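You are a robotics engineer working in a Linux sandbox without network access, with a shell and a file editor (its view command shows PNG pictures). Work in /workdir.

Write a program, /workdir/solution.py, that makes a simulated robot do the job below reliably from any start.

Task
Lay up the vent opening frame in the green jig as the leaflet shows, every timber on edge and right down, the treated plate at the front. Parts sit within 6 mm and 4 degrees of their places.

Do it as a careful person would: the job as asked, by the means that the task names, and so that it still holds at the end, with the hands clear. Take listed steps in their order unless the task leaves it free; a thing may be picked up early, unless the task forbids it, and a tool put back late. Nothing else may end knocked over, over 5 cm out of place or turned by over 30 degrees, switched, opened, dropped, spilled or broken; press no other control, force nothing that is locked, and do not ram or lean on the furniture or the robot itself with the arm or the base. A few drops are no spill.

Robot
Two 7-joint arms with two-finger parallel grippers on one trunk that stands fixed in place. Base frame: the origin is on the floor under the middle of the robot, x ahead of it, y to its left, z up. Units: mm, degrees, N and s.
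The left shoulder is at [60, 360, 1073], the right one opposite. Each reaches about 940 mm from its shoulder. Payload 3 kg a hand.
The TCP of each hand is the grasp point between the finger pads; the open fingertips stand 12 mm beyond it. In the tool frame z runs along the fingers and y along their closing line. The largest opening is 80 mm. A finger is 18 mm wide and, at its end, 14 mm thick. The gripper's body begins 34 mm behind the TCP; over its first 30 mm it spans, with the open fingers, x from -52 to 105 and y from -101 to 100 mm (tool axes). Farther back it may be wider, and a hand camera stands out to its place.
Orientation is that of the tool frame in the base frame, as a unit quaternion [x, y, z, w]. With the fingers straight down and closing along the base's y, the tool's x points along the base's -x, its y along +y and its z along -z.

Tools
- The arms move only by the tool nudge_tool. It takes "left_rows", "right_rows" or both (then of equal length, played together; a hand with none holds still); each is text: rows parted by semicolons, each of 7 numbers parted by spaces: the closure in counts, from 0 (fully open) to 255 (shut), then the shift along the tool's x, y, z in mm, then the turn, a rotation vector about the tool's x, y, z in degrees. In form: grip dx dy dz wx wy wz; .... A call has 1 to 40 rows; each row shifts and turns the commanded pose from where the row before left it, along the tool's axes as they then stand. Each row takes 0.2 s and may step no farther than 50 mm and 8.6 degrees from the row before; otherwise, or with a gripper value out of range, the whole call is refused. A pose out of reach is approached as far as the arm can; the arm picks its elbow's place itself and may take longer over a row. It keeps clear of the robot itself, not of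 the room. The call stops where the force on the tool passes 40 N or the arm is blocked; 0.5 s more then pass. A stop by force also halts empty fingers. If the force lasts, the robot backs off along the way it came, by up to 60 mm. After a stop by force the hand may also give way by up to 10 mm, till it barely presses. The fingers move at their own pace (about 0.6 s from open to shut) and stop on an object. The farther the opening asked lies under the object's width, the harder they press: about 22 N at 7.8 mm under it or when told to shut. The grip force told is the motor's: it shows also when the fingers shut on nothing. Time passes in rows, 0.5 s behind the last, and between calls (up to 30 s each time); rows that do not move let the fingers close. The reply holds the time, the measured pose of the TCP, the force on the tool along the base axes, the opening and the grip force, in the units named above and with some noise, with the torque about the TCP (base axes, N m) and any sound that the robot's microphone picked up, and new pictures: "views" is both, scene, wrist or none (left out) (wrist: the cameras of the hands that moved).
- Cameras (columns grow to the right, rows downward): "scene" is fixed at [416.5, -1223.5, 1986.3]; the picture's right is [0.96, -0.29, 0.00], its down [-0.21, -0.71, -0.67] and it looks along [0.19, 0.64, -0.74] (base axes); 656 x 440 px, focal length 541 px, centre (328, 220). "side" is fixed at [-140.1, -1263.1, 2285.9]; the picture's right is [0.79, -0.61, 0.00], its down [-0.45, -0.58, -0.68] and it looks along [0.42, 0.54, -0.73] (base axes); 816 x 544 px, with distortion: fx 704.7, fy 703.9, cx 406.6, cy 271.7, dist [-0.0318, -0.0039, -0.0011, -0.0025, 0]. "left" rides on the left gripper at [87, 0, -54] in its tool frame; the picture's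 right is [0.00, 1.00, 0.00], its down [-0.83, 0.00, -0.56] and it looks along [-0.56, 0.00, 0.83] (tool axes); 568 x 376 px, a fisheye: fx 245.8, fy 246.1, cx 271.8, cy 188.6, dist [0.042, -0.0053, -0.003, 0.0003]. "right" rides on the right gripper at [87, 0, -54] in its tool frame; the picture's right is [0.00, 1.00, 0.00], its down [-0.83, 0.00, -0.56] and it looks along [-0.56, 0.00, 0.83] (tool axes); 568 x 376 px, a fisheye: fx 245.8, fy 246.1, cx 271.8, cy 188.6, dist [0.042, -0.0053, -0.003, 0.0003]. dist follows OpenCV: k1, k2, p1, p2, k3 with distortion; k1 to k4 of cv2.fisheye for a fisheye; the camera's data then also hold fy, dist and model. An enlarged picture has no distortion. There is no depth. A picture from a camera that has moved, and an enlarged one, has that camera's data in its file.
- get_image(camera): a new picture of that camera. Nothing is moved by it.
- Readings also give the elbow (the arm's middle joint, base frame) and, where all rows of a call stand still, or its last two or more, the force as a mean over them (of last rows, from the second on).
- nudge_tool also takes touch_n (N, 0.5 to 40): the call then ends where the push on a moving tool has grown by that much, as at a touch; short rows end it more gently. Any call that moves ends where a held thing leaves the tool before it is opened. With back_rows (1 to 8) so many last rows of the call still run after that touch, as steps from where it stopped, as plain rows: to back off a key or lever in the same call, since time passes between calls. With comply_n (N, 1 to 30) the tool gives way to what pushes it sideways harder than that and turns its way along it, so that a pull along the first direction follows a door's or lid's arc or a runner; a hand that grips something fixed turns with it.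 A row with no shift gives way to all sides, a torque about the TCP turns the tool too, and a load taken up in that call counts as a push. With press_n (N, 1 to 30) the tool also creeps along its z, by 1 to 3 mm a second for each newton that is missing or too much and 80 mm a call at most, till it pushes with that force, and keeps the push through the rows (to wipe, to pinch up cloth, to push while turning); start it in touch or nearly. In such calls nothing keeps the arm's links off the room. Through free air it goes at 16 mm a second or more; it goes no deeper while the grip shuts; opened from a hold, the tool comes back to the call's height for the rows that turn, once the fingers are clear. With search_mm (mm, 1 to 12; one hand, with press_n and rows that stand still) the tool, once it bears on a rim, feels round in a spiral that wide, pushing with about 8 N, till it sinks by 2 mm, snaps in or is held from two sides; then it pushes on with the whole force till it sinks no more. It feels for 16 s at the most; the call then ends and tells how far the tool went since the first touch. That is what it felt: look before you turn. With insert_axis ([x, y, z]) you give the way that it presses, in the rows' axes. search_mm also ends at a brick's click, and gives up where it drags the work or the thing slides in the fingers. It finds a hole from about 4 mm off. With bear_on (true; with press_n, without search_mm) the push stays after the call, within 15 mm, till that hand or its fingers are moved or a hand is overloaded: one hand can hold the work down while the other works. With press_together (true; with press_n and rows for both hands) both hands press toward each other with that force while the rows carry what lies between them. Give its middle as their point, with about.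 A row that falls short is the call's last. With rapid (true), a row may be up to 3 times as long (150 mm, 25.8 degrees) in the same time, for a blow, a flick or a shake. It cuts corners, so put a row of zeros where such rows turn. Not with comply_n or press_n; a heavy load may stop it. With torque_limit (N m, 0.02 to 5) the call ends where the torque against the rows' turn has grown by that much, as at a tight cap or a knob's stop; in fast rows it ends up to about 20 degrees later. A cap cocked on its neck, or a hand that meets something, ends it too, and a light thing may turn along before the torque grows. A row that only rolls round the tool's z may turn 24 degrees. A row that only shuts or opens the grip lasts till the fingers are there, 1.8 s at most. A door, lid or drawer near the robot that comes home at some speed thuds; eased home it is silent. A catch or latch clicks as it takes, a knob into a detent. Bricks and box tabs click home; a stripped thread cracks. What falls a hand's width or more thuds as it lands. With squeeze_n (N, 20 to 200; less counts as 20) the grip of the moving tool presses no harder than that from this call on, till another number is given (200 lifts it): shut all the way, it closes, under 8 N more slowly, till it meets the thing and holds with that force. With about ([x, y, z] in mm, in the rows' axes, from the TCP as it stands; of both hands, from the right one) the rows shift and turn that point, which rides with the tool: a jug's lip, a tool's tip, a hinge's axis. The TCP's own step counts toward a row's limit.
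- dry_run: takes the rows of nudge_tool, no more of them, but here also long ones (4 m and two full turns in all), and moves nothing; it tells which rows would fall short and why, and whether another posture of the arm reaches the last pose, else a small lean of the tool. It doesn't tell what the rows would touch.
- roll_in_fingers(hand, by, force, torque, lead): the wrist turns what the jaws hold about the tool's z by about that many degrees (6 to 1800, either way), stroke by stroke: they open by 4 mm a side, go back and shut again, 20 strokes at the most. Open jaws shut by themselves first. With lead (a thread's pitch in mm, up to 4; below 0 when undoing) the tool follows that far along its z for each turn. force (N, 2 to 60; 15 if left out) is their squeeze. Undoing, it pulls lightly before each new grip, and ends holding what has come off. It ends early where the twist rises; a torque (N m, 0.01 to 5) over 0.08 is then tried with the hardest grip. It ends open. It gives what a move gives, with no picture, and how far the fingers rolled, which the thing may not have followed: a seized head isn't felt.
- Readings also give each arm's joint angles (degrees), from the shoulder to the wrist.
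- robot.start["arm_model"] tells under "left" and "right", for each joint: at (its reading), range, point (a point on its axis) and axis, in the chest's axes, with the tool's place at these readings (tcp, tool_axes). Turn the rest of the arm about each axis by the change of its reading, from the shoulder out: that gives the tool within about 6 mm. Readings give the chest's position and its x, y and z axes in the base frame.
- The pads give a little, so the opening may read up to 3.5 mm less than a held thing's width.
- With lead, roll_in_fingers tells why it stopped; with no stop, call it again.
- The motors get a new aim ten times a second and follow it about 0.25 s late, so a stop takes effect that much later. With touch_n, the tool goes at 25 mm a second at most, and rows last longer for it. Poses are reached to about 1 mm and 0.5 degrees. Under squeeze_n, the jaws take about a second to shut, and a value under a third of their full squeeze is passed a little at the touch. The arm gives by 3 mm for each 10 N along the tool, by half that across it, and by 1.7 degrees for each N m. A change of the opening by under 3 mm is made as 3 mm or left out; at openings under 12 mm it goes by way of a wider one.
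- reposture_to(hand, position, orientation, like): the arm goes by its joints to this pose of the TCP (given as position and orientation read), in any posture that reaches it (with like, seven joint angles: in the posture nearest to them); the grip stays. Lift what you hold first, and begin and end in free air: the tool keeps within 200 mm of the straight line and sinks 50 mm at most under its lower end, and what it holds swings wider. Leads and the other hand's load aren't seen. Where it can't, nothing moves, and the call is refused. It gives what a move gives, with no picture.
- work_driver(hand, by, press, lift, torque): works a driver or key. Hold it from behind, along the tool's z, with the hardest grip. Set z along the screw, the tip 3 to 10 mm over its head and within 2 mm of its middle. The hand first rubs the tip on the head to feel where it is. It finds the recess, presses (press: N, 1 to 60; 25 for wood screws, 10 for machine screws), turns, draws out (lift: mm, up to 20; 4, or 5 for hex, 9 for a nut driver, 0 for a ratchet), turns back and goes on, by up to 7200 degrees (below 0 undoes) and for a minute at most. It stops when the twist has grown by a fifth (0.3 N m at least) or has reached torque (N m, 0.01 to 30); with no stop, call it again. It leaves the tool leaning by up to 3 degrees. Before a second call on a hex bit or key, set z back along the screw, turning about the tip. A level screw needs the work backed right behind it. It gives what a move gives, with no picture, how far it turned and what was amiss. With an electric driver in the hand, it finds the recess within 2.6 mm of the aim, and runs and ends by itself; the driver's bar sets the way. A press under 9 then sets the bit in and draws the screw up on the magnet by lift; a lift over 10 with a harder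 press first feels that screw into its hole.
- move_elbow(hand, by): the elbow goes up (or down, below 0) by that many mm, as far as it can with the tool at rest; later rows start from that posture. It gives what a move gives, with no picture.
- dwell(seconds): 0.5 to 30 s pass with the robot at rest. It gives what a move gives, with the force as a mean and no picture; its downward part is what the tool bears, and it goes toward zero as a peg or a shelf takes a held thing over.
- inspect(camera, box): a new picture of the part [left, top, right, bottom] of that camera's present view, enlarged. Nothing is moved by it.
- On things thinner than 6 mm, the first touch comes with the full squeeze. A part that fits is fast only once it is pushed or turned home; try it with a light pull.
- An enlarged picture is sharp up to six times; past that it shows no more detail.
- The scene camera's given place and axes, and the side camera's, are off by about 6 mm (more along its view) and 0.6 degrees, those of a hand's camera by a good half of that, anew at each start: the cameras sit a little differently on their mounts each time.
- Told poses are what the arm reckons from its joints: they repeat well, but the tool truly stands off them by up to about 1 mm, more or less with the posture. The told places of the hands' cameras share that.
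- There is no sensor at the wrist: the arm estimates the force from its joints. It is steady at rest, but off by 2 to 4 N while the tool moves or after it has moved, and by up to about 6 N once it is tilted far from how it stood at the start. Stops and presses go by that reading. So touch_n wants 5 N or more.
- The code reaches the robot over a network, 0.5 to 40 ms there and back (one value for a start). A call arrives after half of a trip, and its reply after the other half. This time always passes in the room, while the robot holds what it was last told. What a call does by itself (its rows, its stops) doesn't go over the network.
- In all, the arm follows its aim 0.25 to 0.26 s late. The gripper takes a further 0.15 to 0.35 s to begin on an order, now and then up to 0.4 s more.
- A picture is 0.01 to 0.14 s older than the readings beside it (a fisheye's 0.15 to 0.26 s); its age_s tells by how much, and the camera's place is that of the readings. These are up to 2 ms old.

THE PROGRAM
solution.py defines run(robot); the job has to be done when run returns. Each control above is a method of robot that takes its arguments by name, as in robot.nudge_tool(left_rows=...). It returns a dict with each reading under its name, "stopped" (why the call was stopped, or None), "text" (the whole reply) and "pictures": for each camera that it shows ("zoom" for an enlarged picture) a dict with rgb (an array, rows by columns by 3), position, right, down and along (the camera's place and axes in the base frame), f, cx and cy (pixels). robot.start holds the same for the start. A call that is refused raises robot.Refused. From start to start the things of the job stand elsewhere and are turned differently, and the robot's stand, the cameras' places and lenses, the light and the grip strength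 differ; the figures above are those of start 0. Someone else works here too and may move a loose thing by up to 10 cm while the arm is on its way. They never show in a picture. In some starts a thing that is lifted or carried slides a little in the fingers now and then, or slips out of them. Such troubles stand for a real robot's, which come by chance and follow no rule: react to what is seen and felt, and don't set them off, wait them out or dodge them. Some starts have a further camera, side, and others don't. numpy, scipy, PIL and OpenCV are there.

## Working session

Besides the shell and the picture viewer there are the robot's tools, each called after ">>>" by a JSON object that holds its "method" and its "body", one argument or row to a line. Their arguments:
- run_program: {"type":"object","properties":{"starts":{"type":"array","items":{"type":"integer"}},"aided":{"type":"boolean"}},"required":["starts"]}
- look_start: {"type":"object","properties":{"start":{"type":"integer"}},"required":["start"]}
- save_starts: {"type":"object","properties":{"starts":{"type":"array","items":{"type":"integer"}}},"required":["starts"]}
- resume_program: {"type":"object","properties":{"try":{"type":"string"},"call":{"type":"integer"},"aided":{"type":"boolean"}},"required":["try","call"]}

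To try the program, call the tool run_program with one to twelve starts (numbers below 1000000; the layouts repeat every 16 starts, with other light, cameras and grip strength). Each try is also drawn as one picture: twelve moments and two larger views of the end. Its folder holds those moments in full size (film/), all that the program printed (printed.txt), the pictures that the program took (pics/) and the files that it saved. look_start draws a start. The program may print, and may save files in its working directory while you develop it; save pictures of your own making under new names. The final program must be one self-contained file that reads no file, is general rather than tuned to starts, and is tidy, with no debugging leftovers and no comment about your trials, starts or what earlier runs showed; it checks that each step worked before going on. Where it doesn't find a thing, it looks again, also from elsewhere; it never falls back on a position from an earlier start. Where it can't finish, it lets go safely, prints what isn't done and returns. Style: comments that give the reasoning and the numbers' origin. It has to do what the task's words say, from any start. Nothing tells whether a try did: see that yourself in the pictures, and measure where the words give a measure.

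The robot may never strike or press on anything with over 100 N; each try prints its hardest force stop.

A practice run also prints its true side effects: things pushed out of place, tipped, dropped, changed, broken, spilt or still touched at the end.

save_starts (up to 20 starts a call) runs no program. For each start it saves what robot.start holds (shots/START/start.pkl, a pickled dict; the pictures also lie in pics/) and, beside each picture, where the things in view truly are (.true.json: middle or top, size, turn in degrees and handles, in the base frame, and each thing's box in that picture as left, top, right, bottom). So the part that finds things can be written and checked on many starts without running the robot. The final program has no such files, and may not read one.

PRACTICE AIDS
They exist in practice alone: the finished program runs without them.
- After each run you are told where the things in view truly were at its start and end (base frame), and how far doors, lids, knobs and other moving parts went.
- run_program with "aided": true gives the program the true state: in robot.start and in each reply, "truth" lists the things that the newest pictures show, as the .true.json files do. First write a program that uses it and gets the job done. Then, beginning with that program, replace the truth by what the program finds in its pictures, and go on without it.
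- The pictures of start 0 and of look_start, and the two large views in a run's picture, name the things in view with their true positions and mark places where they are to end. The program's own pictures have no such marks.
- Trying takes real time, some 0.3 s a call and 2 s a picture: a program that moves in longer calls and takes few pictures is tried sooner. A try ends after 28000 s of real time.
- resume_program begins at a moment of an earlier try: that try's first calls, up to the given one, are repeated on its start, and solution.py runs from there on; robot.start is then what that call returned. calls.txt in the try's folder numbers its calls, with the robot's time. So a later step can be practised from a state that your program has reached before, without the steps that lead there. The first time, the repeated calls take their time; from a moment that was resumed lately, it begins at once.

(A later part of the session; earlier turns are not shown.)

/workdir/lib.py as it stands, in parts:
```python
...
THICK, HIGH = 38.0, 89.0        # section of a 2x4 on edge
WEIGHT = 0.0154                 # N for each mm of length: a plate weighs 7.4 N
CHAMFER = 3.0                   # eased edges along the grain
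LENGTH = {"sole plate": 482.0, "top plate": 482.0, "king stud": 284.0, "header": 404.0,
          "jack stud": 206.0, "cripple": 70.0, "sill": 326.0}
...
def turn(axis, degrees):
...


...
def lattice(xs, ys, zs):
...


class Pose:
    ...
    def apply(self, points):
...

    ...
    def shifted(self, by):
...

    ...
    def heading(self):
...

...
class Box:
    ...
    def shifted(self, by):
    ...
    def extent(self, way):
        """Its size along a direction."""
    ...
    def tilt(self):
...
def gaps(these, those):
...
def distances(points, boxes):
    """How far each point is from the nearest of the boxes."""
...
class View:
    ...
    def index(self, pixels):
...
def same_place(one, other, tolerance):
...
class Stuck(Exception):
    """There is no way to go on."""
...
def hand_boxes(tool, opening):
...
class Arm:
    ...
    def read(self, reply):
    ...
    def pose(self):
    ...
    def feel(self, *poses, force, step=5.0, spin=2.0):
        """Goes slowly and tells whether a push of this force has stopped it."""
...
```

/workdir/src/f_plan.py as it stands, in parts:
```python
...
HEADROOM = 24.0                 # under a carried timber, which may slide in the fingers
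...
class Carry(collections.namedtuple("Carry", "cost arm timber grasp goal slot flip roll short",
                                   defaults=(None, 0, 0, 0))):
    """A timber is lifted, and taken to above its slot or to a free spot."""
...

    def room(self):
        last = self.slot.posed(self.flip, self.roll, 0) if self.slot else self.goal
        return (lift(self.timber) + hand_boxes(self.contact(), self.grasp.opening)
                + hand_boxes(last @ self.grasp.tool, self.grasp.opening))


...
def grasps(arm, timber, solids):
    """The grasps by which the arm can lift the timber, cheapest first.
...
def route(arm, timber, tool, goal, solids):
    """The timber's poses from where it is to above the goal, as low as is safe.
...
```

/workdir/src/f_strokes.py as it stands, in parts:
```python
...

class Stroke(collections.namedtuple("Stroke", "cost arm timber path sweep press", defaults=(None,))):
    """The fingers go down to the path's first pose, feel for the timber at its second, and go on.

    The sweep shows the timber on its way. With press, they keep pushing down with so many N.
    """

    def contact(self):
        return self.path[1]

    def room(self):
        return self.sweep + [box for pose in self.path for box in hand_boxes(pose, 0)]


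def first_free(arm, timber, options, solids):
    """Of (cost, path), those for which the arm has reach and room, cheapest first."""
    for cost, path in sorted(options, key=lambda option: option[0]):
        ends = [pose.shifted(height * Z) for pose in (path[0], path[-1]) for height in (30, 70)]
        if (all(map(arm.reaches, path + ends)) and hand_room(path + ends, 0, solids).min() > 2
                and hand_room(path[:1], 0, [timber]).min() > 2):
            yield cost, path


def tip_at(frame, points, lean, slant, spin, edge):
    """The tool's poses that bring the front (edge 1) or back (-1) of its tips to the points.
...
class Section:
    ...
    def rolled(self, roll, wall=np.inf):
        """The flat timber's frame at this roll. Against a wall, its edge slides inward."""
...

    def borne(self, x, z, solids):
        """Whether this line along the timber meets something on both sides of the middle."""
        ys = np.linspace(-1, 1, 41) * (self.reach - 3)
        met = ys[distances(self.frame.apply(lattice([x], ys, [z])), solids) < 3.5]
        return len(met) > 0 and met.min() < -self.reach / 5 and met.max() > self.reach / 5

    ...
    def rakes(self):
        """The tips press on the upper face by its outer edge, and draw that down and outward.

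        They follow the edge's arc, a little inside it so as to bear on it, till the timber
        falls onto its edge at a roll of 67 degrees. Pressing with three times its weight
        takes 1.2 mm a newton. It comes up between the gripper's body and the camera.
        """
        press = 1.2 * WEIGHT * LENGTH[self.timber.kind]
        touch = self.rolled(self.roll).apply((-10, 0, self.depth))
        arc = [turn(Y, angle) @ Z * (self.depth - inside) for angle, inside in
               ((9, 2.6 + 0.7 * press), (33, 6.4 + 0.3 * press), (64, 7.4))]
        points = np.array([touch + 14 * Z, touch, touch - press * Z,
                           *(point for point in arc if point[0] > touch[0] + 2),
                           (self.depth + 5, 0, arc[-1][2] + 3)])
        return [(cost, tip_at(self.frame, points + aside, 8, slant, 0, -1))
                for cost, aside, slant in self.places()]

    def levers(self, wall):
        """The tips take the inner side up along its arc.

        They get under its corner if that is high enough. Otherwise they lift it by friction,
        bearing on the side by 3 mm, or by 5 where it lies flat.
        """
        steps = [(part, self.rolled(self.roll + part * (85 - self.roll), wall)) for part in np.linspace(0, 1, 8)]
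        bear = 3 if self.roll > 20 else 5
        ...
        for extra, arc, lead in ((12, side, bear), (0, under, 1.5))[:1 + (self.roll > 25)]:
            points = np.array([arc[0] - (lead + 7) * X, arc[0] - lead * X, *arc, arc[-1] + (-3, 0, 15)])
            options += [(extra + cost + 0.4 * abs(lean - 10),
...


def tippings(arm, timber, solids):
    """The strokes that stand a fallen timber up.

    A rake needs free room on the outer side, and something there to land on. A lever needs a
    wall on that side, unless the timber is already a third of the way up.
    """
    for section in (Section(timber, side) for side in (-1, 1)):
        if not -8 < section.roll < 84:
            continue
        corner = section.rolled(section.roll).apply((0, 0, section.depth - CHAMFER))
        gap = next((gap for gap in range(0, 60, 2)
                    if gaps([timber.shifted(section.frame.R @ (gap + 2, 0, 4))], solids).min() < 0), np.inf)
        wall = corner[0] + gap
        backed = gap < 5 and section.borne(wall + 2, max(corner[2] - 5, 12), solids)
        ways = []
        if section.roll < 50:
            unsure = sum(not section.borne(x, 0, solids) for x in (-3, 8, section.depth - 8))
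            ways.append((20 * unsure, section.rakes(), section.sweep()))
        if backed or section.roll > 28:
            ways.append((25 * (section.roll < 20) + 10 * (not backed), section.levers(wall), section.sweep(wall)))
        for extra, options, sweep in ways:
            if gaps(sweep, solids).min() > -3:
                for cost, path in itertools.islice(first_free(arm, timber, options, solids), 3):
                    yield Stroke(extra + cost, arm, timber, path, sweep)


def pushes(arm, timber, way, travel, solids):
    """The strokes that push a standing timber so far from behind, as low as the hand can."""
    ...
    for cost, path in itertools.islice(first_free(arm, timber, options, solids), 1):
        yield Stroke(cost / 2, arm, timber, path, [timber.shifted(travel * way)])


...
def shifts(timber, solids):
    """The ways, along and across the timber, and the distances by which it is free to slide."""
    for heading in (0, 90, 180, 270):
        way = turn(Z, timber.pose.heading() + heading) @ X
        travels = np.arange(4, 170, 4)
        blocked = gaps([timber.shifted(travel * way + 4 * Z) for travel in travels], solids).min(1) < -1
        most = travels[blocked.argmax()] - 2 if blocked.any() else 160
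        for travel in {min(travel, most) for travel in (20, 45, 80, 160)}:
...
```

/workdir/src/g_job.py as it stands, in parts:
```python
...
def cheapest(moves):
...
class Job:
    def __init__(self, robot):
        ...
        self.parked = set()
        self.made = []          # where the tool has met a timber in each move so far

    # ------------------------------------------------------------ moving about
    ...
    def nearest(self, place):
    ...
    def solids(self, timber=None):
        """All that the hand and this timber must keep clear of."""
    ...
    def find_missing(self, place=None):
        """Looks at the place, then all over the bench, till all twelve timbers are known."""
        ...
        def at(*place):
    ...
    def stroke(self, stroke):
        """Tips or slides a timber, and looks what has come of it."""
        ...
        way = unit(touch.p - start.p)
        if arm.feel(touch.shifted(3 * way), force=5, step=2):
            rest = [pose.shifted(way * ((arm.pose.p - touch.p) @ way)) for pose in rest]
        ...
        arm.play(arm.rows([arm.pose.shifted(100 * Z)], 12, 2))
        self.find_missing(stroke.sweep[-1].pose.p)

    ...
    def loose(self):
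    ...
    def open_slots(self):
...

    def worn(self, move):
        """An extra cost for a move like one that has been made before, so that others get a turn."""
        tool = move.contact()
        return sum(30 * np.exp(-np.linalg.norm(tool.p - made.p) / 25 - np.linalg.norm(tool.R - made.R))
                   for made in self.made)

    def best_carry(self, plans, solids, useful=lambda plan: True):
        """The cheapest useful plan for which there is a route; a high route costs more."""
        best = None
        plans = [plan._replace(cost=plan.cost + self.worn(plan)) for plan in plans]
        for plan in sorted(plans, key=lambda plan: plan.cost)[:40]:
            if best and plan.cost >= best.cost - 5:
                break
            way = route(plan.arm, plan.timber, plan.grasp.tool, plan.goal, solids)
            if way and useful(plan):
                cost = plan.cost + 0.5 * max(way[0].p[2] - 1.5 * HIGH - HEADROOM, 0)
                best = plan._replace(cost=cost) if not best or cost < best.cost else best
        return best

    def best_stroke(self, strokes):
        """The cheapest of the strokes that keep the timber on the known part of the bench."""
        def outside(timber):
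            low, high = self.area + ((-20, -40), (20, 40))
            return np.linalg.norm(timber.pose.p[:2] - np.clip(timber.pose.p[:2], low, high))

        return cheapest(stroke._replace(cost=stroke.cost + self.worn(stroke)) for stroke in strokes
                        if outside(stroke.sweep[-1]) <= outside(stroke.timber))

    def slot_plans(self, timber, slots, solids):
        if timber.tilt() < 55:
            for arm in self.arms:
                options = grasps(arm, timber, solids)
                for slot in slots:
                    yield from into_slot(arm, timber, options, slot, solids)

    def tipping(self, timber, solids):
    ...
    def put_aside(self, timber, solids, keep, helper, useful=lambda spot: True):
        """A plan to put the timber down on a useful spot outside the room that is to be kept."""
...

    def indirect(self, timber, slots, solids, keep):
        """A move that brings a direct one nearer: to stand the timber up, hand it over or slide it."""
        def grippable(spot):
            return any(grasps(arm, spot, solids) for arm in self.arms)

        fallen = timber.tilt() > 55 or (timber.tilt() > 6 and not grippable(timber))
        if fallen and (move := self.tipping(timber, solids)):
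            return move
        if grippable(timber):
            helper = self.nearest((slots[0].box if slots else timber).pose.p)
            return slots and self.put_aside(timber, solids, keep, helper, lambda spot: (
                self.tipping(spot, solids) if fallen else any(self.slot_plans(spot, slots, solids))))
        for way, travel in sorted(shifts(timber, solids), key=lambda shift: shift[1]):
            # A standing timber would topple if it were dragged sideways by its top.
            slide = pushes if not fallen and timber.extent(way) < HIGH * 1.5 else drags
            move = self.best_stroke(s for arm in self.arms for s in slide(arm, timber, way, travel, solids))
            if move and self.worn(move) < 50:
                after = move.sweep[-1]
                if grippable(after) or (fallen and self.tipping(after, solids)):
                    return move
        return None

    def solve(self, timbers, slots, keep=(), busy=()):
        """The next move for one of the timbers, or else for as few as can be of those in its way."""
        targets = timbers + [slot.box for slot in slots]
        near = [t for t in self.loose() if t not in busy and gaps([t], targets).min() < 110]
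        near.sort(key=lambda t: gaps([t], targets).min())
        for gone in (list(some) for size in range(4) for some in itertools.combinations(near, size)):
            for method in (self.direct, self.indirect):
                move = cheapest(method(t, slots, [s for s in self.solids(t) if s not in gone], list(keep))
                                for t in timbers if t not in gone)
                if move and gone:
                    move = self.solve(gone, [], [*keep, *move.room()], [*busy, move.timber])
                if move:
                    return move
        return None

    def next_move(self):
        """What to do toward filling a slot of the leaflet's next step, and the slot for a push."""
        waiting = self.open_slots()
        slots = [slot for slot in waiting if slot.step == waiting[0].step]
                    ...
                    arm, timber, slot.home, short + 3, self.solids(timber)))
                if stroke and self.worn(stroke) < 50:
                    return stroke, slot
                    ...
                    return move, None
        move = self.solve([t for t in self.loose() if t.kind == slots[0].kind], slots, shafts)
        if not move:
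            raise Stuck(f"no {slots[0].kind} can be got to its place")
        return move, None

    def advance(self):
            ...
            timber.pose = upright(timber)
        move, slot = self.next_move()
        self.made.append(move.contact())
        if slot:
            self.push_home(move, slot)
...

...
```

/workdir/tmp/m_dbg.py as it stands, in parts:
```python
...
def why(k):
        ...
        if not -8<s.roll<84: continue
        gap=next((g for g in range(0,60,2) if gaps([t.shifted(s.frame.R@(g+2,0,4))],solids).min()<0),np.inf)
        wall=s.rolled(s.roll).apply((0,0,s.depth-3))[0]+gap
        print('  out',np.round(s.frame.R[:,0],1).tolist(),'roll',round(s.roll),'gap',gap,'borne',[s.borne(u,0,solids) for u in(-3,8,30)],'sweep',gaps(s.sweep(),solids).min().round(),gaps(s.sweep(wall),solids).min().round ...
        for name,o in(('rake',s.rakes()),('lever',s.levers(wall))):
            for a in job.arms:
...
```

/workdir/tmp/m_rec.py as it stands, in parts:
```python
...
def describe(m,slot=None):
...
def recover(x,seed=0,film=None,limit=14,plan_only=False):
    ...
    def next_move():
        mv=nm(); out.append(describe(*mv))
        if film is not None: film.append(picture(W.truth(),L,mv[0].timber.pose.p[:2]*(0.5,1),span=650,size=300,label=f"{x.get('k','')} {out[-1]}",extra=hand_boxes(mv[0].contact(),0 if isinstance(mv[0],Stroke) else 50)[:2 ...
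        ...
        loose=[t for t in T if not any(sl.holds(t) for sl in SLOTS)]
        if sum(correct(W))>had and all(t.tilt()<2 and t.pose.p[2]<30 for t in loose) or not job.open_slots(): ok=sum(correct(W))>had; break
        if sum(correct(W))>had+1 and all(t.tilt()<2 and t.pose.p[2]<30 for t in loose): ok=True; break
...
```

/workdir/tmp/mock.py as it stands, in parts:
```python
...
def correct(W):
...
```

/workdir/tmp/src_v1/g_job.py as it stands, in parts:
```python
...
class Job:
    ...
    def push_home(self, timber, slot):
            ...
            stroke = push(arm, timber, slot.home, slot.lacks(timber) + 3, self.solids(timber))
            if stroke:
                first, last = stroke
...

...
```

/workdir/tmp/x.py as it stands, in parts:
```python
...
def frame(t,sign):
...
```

View /workdir/pics/a.png

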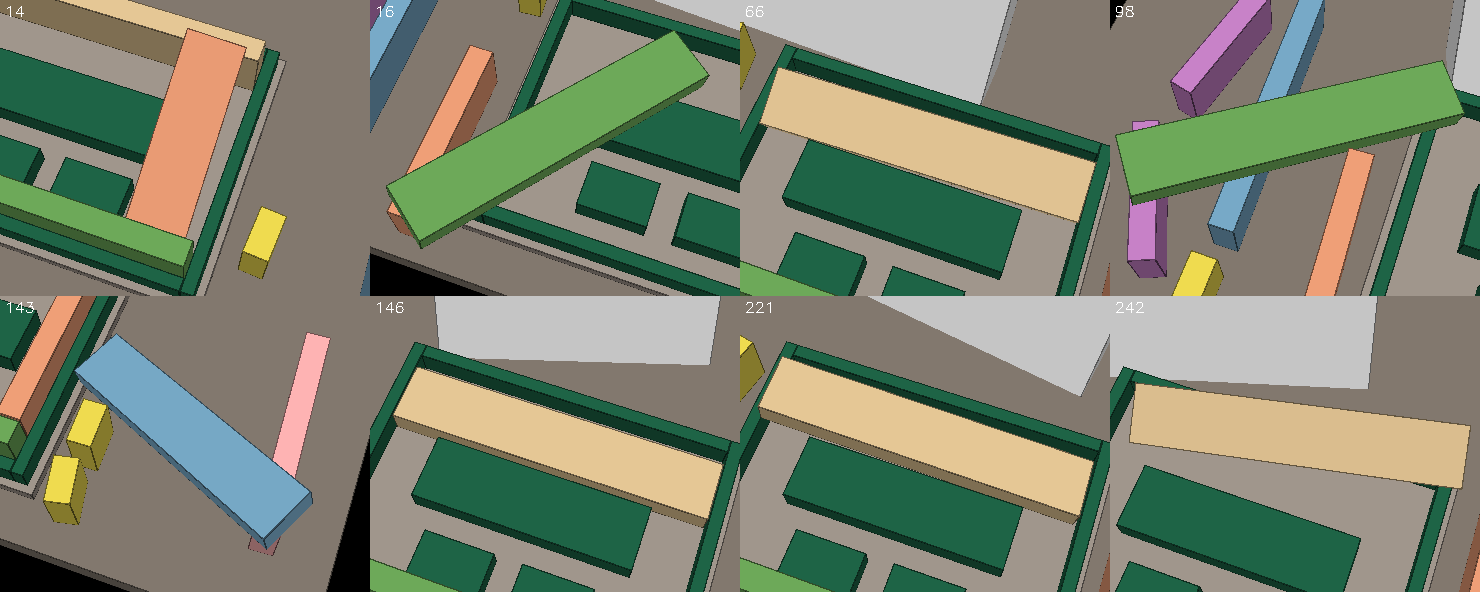

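```bash
cd /workdir && python - <<'E'
p='src/f_strokes.py'; s=open(p).read()
a=s.index('class Stroke'); b=s.index('def first_free')
s=s[:a]+'''class Stroke(collections.namedtuple("Stroke", "cost arm timber path sweep press later",
                                    defaults=(None, ()))):
    """The fingers go down to the path's first pose, feel for the timber at its second, and go on.

    The sweep shows the timber on its way. With press, they keep pushing down with so many N.
    Later is the room for the move that this one prepares.
    """

    def contact(self):
        return self.path[1]

    def end(self):
        return self.sweep[-1].pose.p

    def room(self):
        return [*self.sweep, *self.later] + [box for pose in self.path for box in hand_boxes(pose, 0)]


'''+s[b:]
a=s.index('    def borne('); b=s.index('    def levers')
s=s[:a]+'''    def leeway(self, x, z, way, solids):
        """How far this line along the timber can go till it is borne on both sides of the middle.

        It is given for the line's middle, along with how much more it is for each mm along it.
        """
        ys, steps = np.linspace(-1, 1, 41) * (self.reach - 3), np.arange(-4, 45, 2)
        points = lattice([x], ys, [z])[:, None] + steps[:, None] * way
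        met = (distances(self.frame.apply(points.reshape(-1, 3)), solids) < 0).reshape(len(ys), -1)
        free = np.where(met.any(1), steps[met.argmax(1)] - 1, 200)
        # It comes to rest on the pair of points that leaves its middle the least way.
        (one, other), (first, second) = np.meshgrid(ys[:18], ys[-18:]), np.meshgrid(free[:18], free[-18:])
        slope = (second - first) / (other - one)
        middle = first - slope * one
        return max(middle.min(), 0), slope.flat[middle.argmin()]

    def places(self, most):
        """Where along the timber the fingers may work, and how they may slant, with the cost."""
        return [(0.12 * abs(y) + 0.6 * abs(slant), y * Y, slant)
                for y in np.linspace(-most, most, 9) * (self.reach - 20) for slant in (0, -12, 12, -24, 24)]

    def rakes(self, sink):
        """The tips press on the upper face by its outer edge, and draw that down and outward.

        They follow the edge's arc, a little inside it so as to bear on it, till the timber
        falls onto its edge at a roll of 67 degrees. Pressing with three times its weight
        takes 1.2 mm a newton. It comes up between the gripper's body and the camera.
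        An edge that doesn't rest on anything first sinks by so much.
        """
        press = 1.2 * WEIGHT * LENGTH[self.timber.kind]
        touch = self.rolled(self.roll + 0.8 * sink).apply((-10, 0, self.depth))
        arc = [turn(Y, angle) @ Z * (self.depth - inside) for angle, inside in
               ((9, 2.6 + 0.7 * press), (33, 6.4 + 0.3 * press), (64, 7.4))]
        points = np.array([touch + (14 + sink) * Z, touch, touch - press * Z,
                           *(point for point in arc if point[0] > touch[0] + 2),
                           (self.depth + 5, 0, arc[-1][2] + 3)]) - sink * Z
        return [(cost, tip_at(self.frame, points + aside, 8, slant, 0, -1))
                for cost, aside, slant in self.places(0.6)]

'''+s[b:]
s=s.replace("arc[0] - (lead + 7) * X","arc[0] - (lead + 5) * X").replace("for cost, aside, slant in self.places()","for cost, aside, slant in self.places(0.95)")
a=s.index('def tippings'); b=s.index('def pushes')
s=s[:a]+'''def tippings(arm, timber, solids):
    """The strokes that stand a fallen timber up; the less sure, the more they cost.

    A rake wants free room on the outer side, and something there to land on. A lever wants a
    wall on that side, unless the timber is already a third of the way up.
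    """
    for section in (Section(timber, side) for side in (-1, 1)):
        if not -10 < section.roll < 84:
            continue
        x, _, z = section.rolled(section.roll).apply((0, 0, section.depth - CHAMFER))
        gap, _ = section.leeway(x, max(z - 5, 12), X, solids)
        ways = []
        if section.roll < 50:
            sink, land = (section.leeway(x, 0, -Z, solids)[0] for x in (-2, section.depth - 8))
            squeeze = max(-gaps(section.sweep(), solids).min() - 3, 0)
            doubt = min(2 * sink, 60) + min(1.5 * abs(land - sink), 50) + 3 * squeeze + 20 * (squeeze > 0)
            ways.append((doubt, section.rakes(min(sink, 16)), section.sweep()))
        if gap < 5 or section.roll > 22:
            squeeze = max(-gaps(section.sweep(x + gap), solids).min() - 4, 0)
            doubt = 10 * (section.roll < 20) + (gap >= 5) * max(70 - 1.5 * section.roll, 0) + 4 * squeeze
            ways.append((doubt, section.levers(x + gap), section.sweep(x + gap)))
        for doubt, options, sweep in ways:
            for cost, path in itertools.islice(first_free(arm, timber, options, solids), 4):
                yield Stroke(doubt + cost, arm, timber, path, sweep)


'''+s[b:]
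s=s.replace("""        way = turn(Z, timber.pose.heading() + heading) @ X
""","""        way = turn(Z, timber.pose.heading() + heading) @ X
        if heading % 180 == 0:      # with one end propped up, it slides up over its prop
            way = max(way, timber.pose.R[:, 0] * np.sign(way @ timber.pose.R[:, 0]), key=lambda v: v[2])
""")
open(p,'w').write(s)

p='src/f_plan.py'; s=open(p).read()
s=s.replace("""    def room(self):
        last""","""    def end(self):
        return self.goal.p

    def room(self):
        last""")
open(p,'w').write(s)

p='src/g_job.py'; s=open(p).read()
a=s.index('    def worn('); b=s.index('    def slot_plans')
s=s[:a]+'''    def worn(self, move):
        """An extra cost for a move like one that has been made before, so that others get a turn."""
        tool, end = move.contact(), move.end()
        return sum(45 * np.exp(-np.linalg.norm(tool.p - made.p) / 100 - np.linalg.norm(tool.R - made.R) / 2
                               - np.linalg.norm(end - ended) / 40)
                   for timber, made, ended in self.made
                   if timber.kind == move.timber.kind and same_place(timber, move.timber, 30))

    def best_carry(self, plans, solids, useful=lambda plan: True):
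        """The cheapest useful plan for which there is a route; a high route costs more."""
        best = None
        plans = [plan._replace(cost=plan.cost + worn) for plan in plans
                 if (worn := self.worn(plan)) < self.patience + 40]
        for plan in sorted(plans, key=lambda plan: plan.cost)[:40]:
            if best and plan.cost >= best.cost - 5:
                break
            way = route(plan.arm, plan.timber, plan.grasp.tool, plan.goal, solids)
            if way and useful(plan):
                cost = plan.cost + 0.5 * max(way[0].p[2] - 1.5 * HIGH - HEADROOM, 0)
                best = plan._replace(cost=cost) if not best or cost < best.cost else best
        return best

    def best_stroke(self, strokes):
        """The cheapest of the strokes that keep the timber on the bench and off the leaflet."""
        def astray(timber):
            low, high = self.area + ((-20, -40), (20, 40))
            return (np.linalg.norm(timber.pose.p[:2] - np.clip(timber.pose.p[:2], low, high))
                    + max(15 - gaps([timber], [self.leaflet]).min(), 0))

        best = cheapest(stroke._replace(cost=stroke.cost + self.worn(stroke)) for stroke in strokes
                        if astray(stroke.sweep[-1]) <= astray(stroke.timber))
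        return best if best and best.cost < self.patience else None

'''+s[b:]
a=s.index('    def indirect('); b=s.index('    def next_move')
s=s[:a]+'''    def indirect(self, timber, slots, solids, keep):
        """A move that brings a direct one nearer: to stand the timber up, hand it over or slide it."""
        def grip(spot):
            return cheapest(Carry(grasp.cost, arm, spot, grasp, spot.pose)
                            for arm in self.arms for grasp in grasps(arm, spot, solids)[:1])

        gripped = grip(timber)
        fallen = timber.tilt() > 55 or (timber.tilt() > 6 and not gripped)
        if fallen and (move := self.tipping(timber, solids)):
            return move
        if gripped:
            helper = self.nearest((slots[0].box if slots else timber).pose.p)
            return slots and self.put_aside(timber, solids, keep, helper, lambda spot: (
                self.tipping(spot, solids) if fallen else any(self.slot_plans(spot, slots, solids))))
        tries = []
        for way, travel in sorted(shifts(timber, solids), key=lambda shift: shift[1]):
            # A standing timber would topple if it were dragged sideways by its top.
            slide = pushes if not fallen and timber.extent(way) < HIGH * 1.5 else drags
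            move = self.best_stroke(s for arm in self.arms for s in slide(arm, timber, way, travel, solids))
            if move:
                after = timber.shifted((travel - 2) * way)
                later = grip(after) or (fallen and self.tipping(after, solids))
                if later:
                    return move._replace(later=later.room())
                tries.append(move._replace(cost=move.cost + 0.1 * np.linalg.norm(
                    after.pose.p - self.nearest(after.pose.p).shoulder)))
        # As a last resort any slide will do, best toward the robot: it may settle another way.
        return cheapest(tries) if self.patience > 100 else None

    def solve(self, timbers, slots, keep, busy=()):
        """The next move for one of the timbers, or else for as few as can be of those in its way."""
        targets = timbers + [slot.box for slot in slots]
        near = [t for t in self.loose() if t not in busy and gaps([t], targets).min() < 110]
        near.sort(key=lambda t: gaps([t], targets).min())
        for gone in (list(some) for size in range(4) for some in itertools.combinations(near[:6], size)):
            for method in (self.direct, self.indirect):
                move = cheapest(method(t, slots, [s for s in self.solids(t) if s not in gone], keep)
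                                for t in timbers if t not in gone)
                if move and gone:
                    move = self.solve(gone, [], keep + move.room(), [*busy, move.timber])
                if move:
                    return move
        return None

'''+s[b:]
s=s.replace("""        move = self.solve([t for t in self.loose() if t.kind == slots[0].kind], slots, shafts)
        if not move:
            raise Stuck(f"no {slots[0].kind} can be got to its place")
        return move, None
""","""        return self.solve([t for t in self.loose() if t.kind == slots[0].kind], slots, shafts), None
""")
s=s.replace("""        move, slot = self.next_move()
        self.made.append(move.contact())
""","""        for self.patience in (50, 95, 200):
            move, slot = self.next_move()
            if move:
                break
        else:
            raise Stuck(f"no {self.open_slots()[0].kind} can be got to its place")
        self.made.append((move.timber.at(move.timber.pose), move.contact(), move.end()))
""")
s=s.replace("if stroke and self.worn(stroke) < 50:","if stroke:")
s=s.replace("""        self.made = []          # where the tool has met a timber in each move so far
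""","""        self.made = []          # for each move so far: the timber, the tool at it, and its goal
        self.patience = 0       # the highest cost of a stroke that is still worth a try
""")
s=s.replace("        self.find_missing(stroke.sweep[-1].pose.p)","        self.find_missing(stroke.end())")
s=s.replace("if arm.feel(touch.shifted(3 * way), force=5, step=2):","if arm.feel(touch.shifted(4 * way), force=5, step=2):")
open(p,'w').write(s)
p='src/f_strokes.py'; s=open(p).read()
s=s.replace("""        \"\"\"How far this line along the timber can go till it is borne on both sides of the middle.

        It is given for the line's middle, along with how much more it is for each mm along it.
        \"\"\"""","""        \"\"\"How far the middle of this line along the timber can go, till both its halves are borne.\"\"\"""")
s=s.replace("""        slope = (second - first) / (other - one)
        middle = first - slope * one
        return max(middle.min(), 0), slope.flat[middle.argmin()]
""","""        return max(((first * other - second * one) / (other - one)).min(), 0)
""").replace("gap, _ = section.leeway","gap = section.leeway").replace("-Z, solids)[0] for","-Z, solids) for")
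s=s.replace("        yield Stroke(cost / 2, arm","        yield Stroke(cost / 4, arm")
open(p,'w').write(s)
p='tmp/m_rec.py'; s=open(p).read()
s=s.replace("mv=nm(); out.append(describe(*mv))","mv=nm()\n        if not mv[0]: return mv\n        out.append(describe(*mv))")
s=s.replace("if sum(correct(W))>had and all(t.tilt()<2 and t.pose.p[2]<30 for t in loose) or not job.open_slots(): ok=sum(correct(W))>had; break","if sum(correct(W))>had and all(t.tilt()<2 and t.pose.p[2]<30 for t in loose) or not job.open_slots(): ok=sum(correct(W))>had or all(correct(W)); break")
open(p,'w').write(s)
p='tmp/m_dbg.py'; s=open(p).read()
a=s.index("        gap=next"); b=s.index("        for name,o")
s=s[:a]+"""        cx,_,cz=s.rolled(s.roll).apply((0,0,s.depth-3)); gap=s.leeway(cx,max(cz-5,12),X,solids); wall=cx+gap
        print('  out',np.round(s.frame.R[:,0],1).tolist(),'roll',round(s.roll),'gap',round(gap),'sink',[round(s.leeway(u,0,-Z,solids)) for u in(-2,30)],'sweep',gaps(s.sweep(),solids).min().round(),gaps(s.sweep(wall),solids).min().round(),end=' ')
"""+s[b:].replace("s.rakes()","s.rakes(0)")
open(p,'w').write(s)
E
./build.sh; cd tmp; cat > par.sh <<'E'
# par.sh k...: recovery cases on both cores
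export OMP_NUM_THREADS=1; cd /workdir/tmp; echo "$@" | xargs -n 2 -P 2 timeout 400 python m_rec.py - 2>&1 | sort -n
E
timeout 570 sh par.sh 14 16 17 66 92 98 143 146 192 207 221 225 242 257
```

```text
(no output)
```

```bash
ps aux | grep -c "m_rec"; pkill -f m_rec.py; cd /workdir; ls; wc -l src/*; cat tmp/par.sh
```

```text
3
ba.py
ba2.py
build.sh
data.py
lib.py
lib0.py
lib1.py
pics
runs
rv.py
shots
show.py
solution.py
src
start0
t_cal.py
t_hand.py
t_leaf.py
t_mess.py
t_plan.py
t_sur.py
tmp
tp.sh
vis0.py
  100 src/a_base.py
   98 src/b_boxes.py
  235 src/c_view.py
  343 src/d_timbers.py
  246 src/e_arm.py
  238 src/f_plan.py
  192 src/f_strokes.py
  498 src/g_job.py
 1950 total
# par.sh k...: recovery cases on both cores
export OMP_NUM_THREADS=1; cd /workdir/tmp; echo "$@" | xargs -n 2 -P 2 timeout 400 python m_rec.py - 2>&1 | sort -n
```

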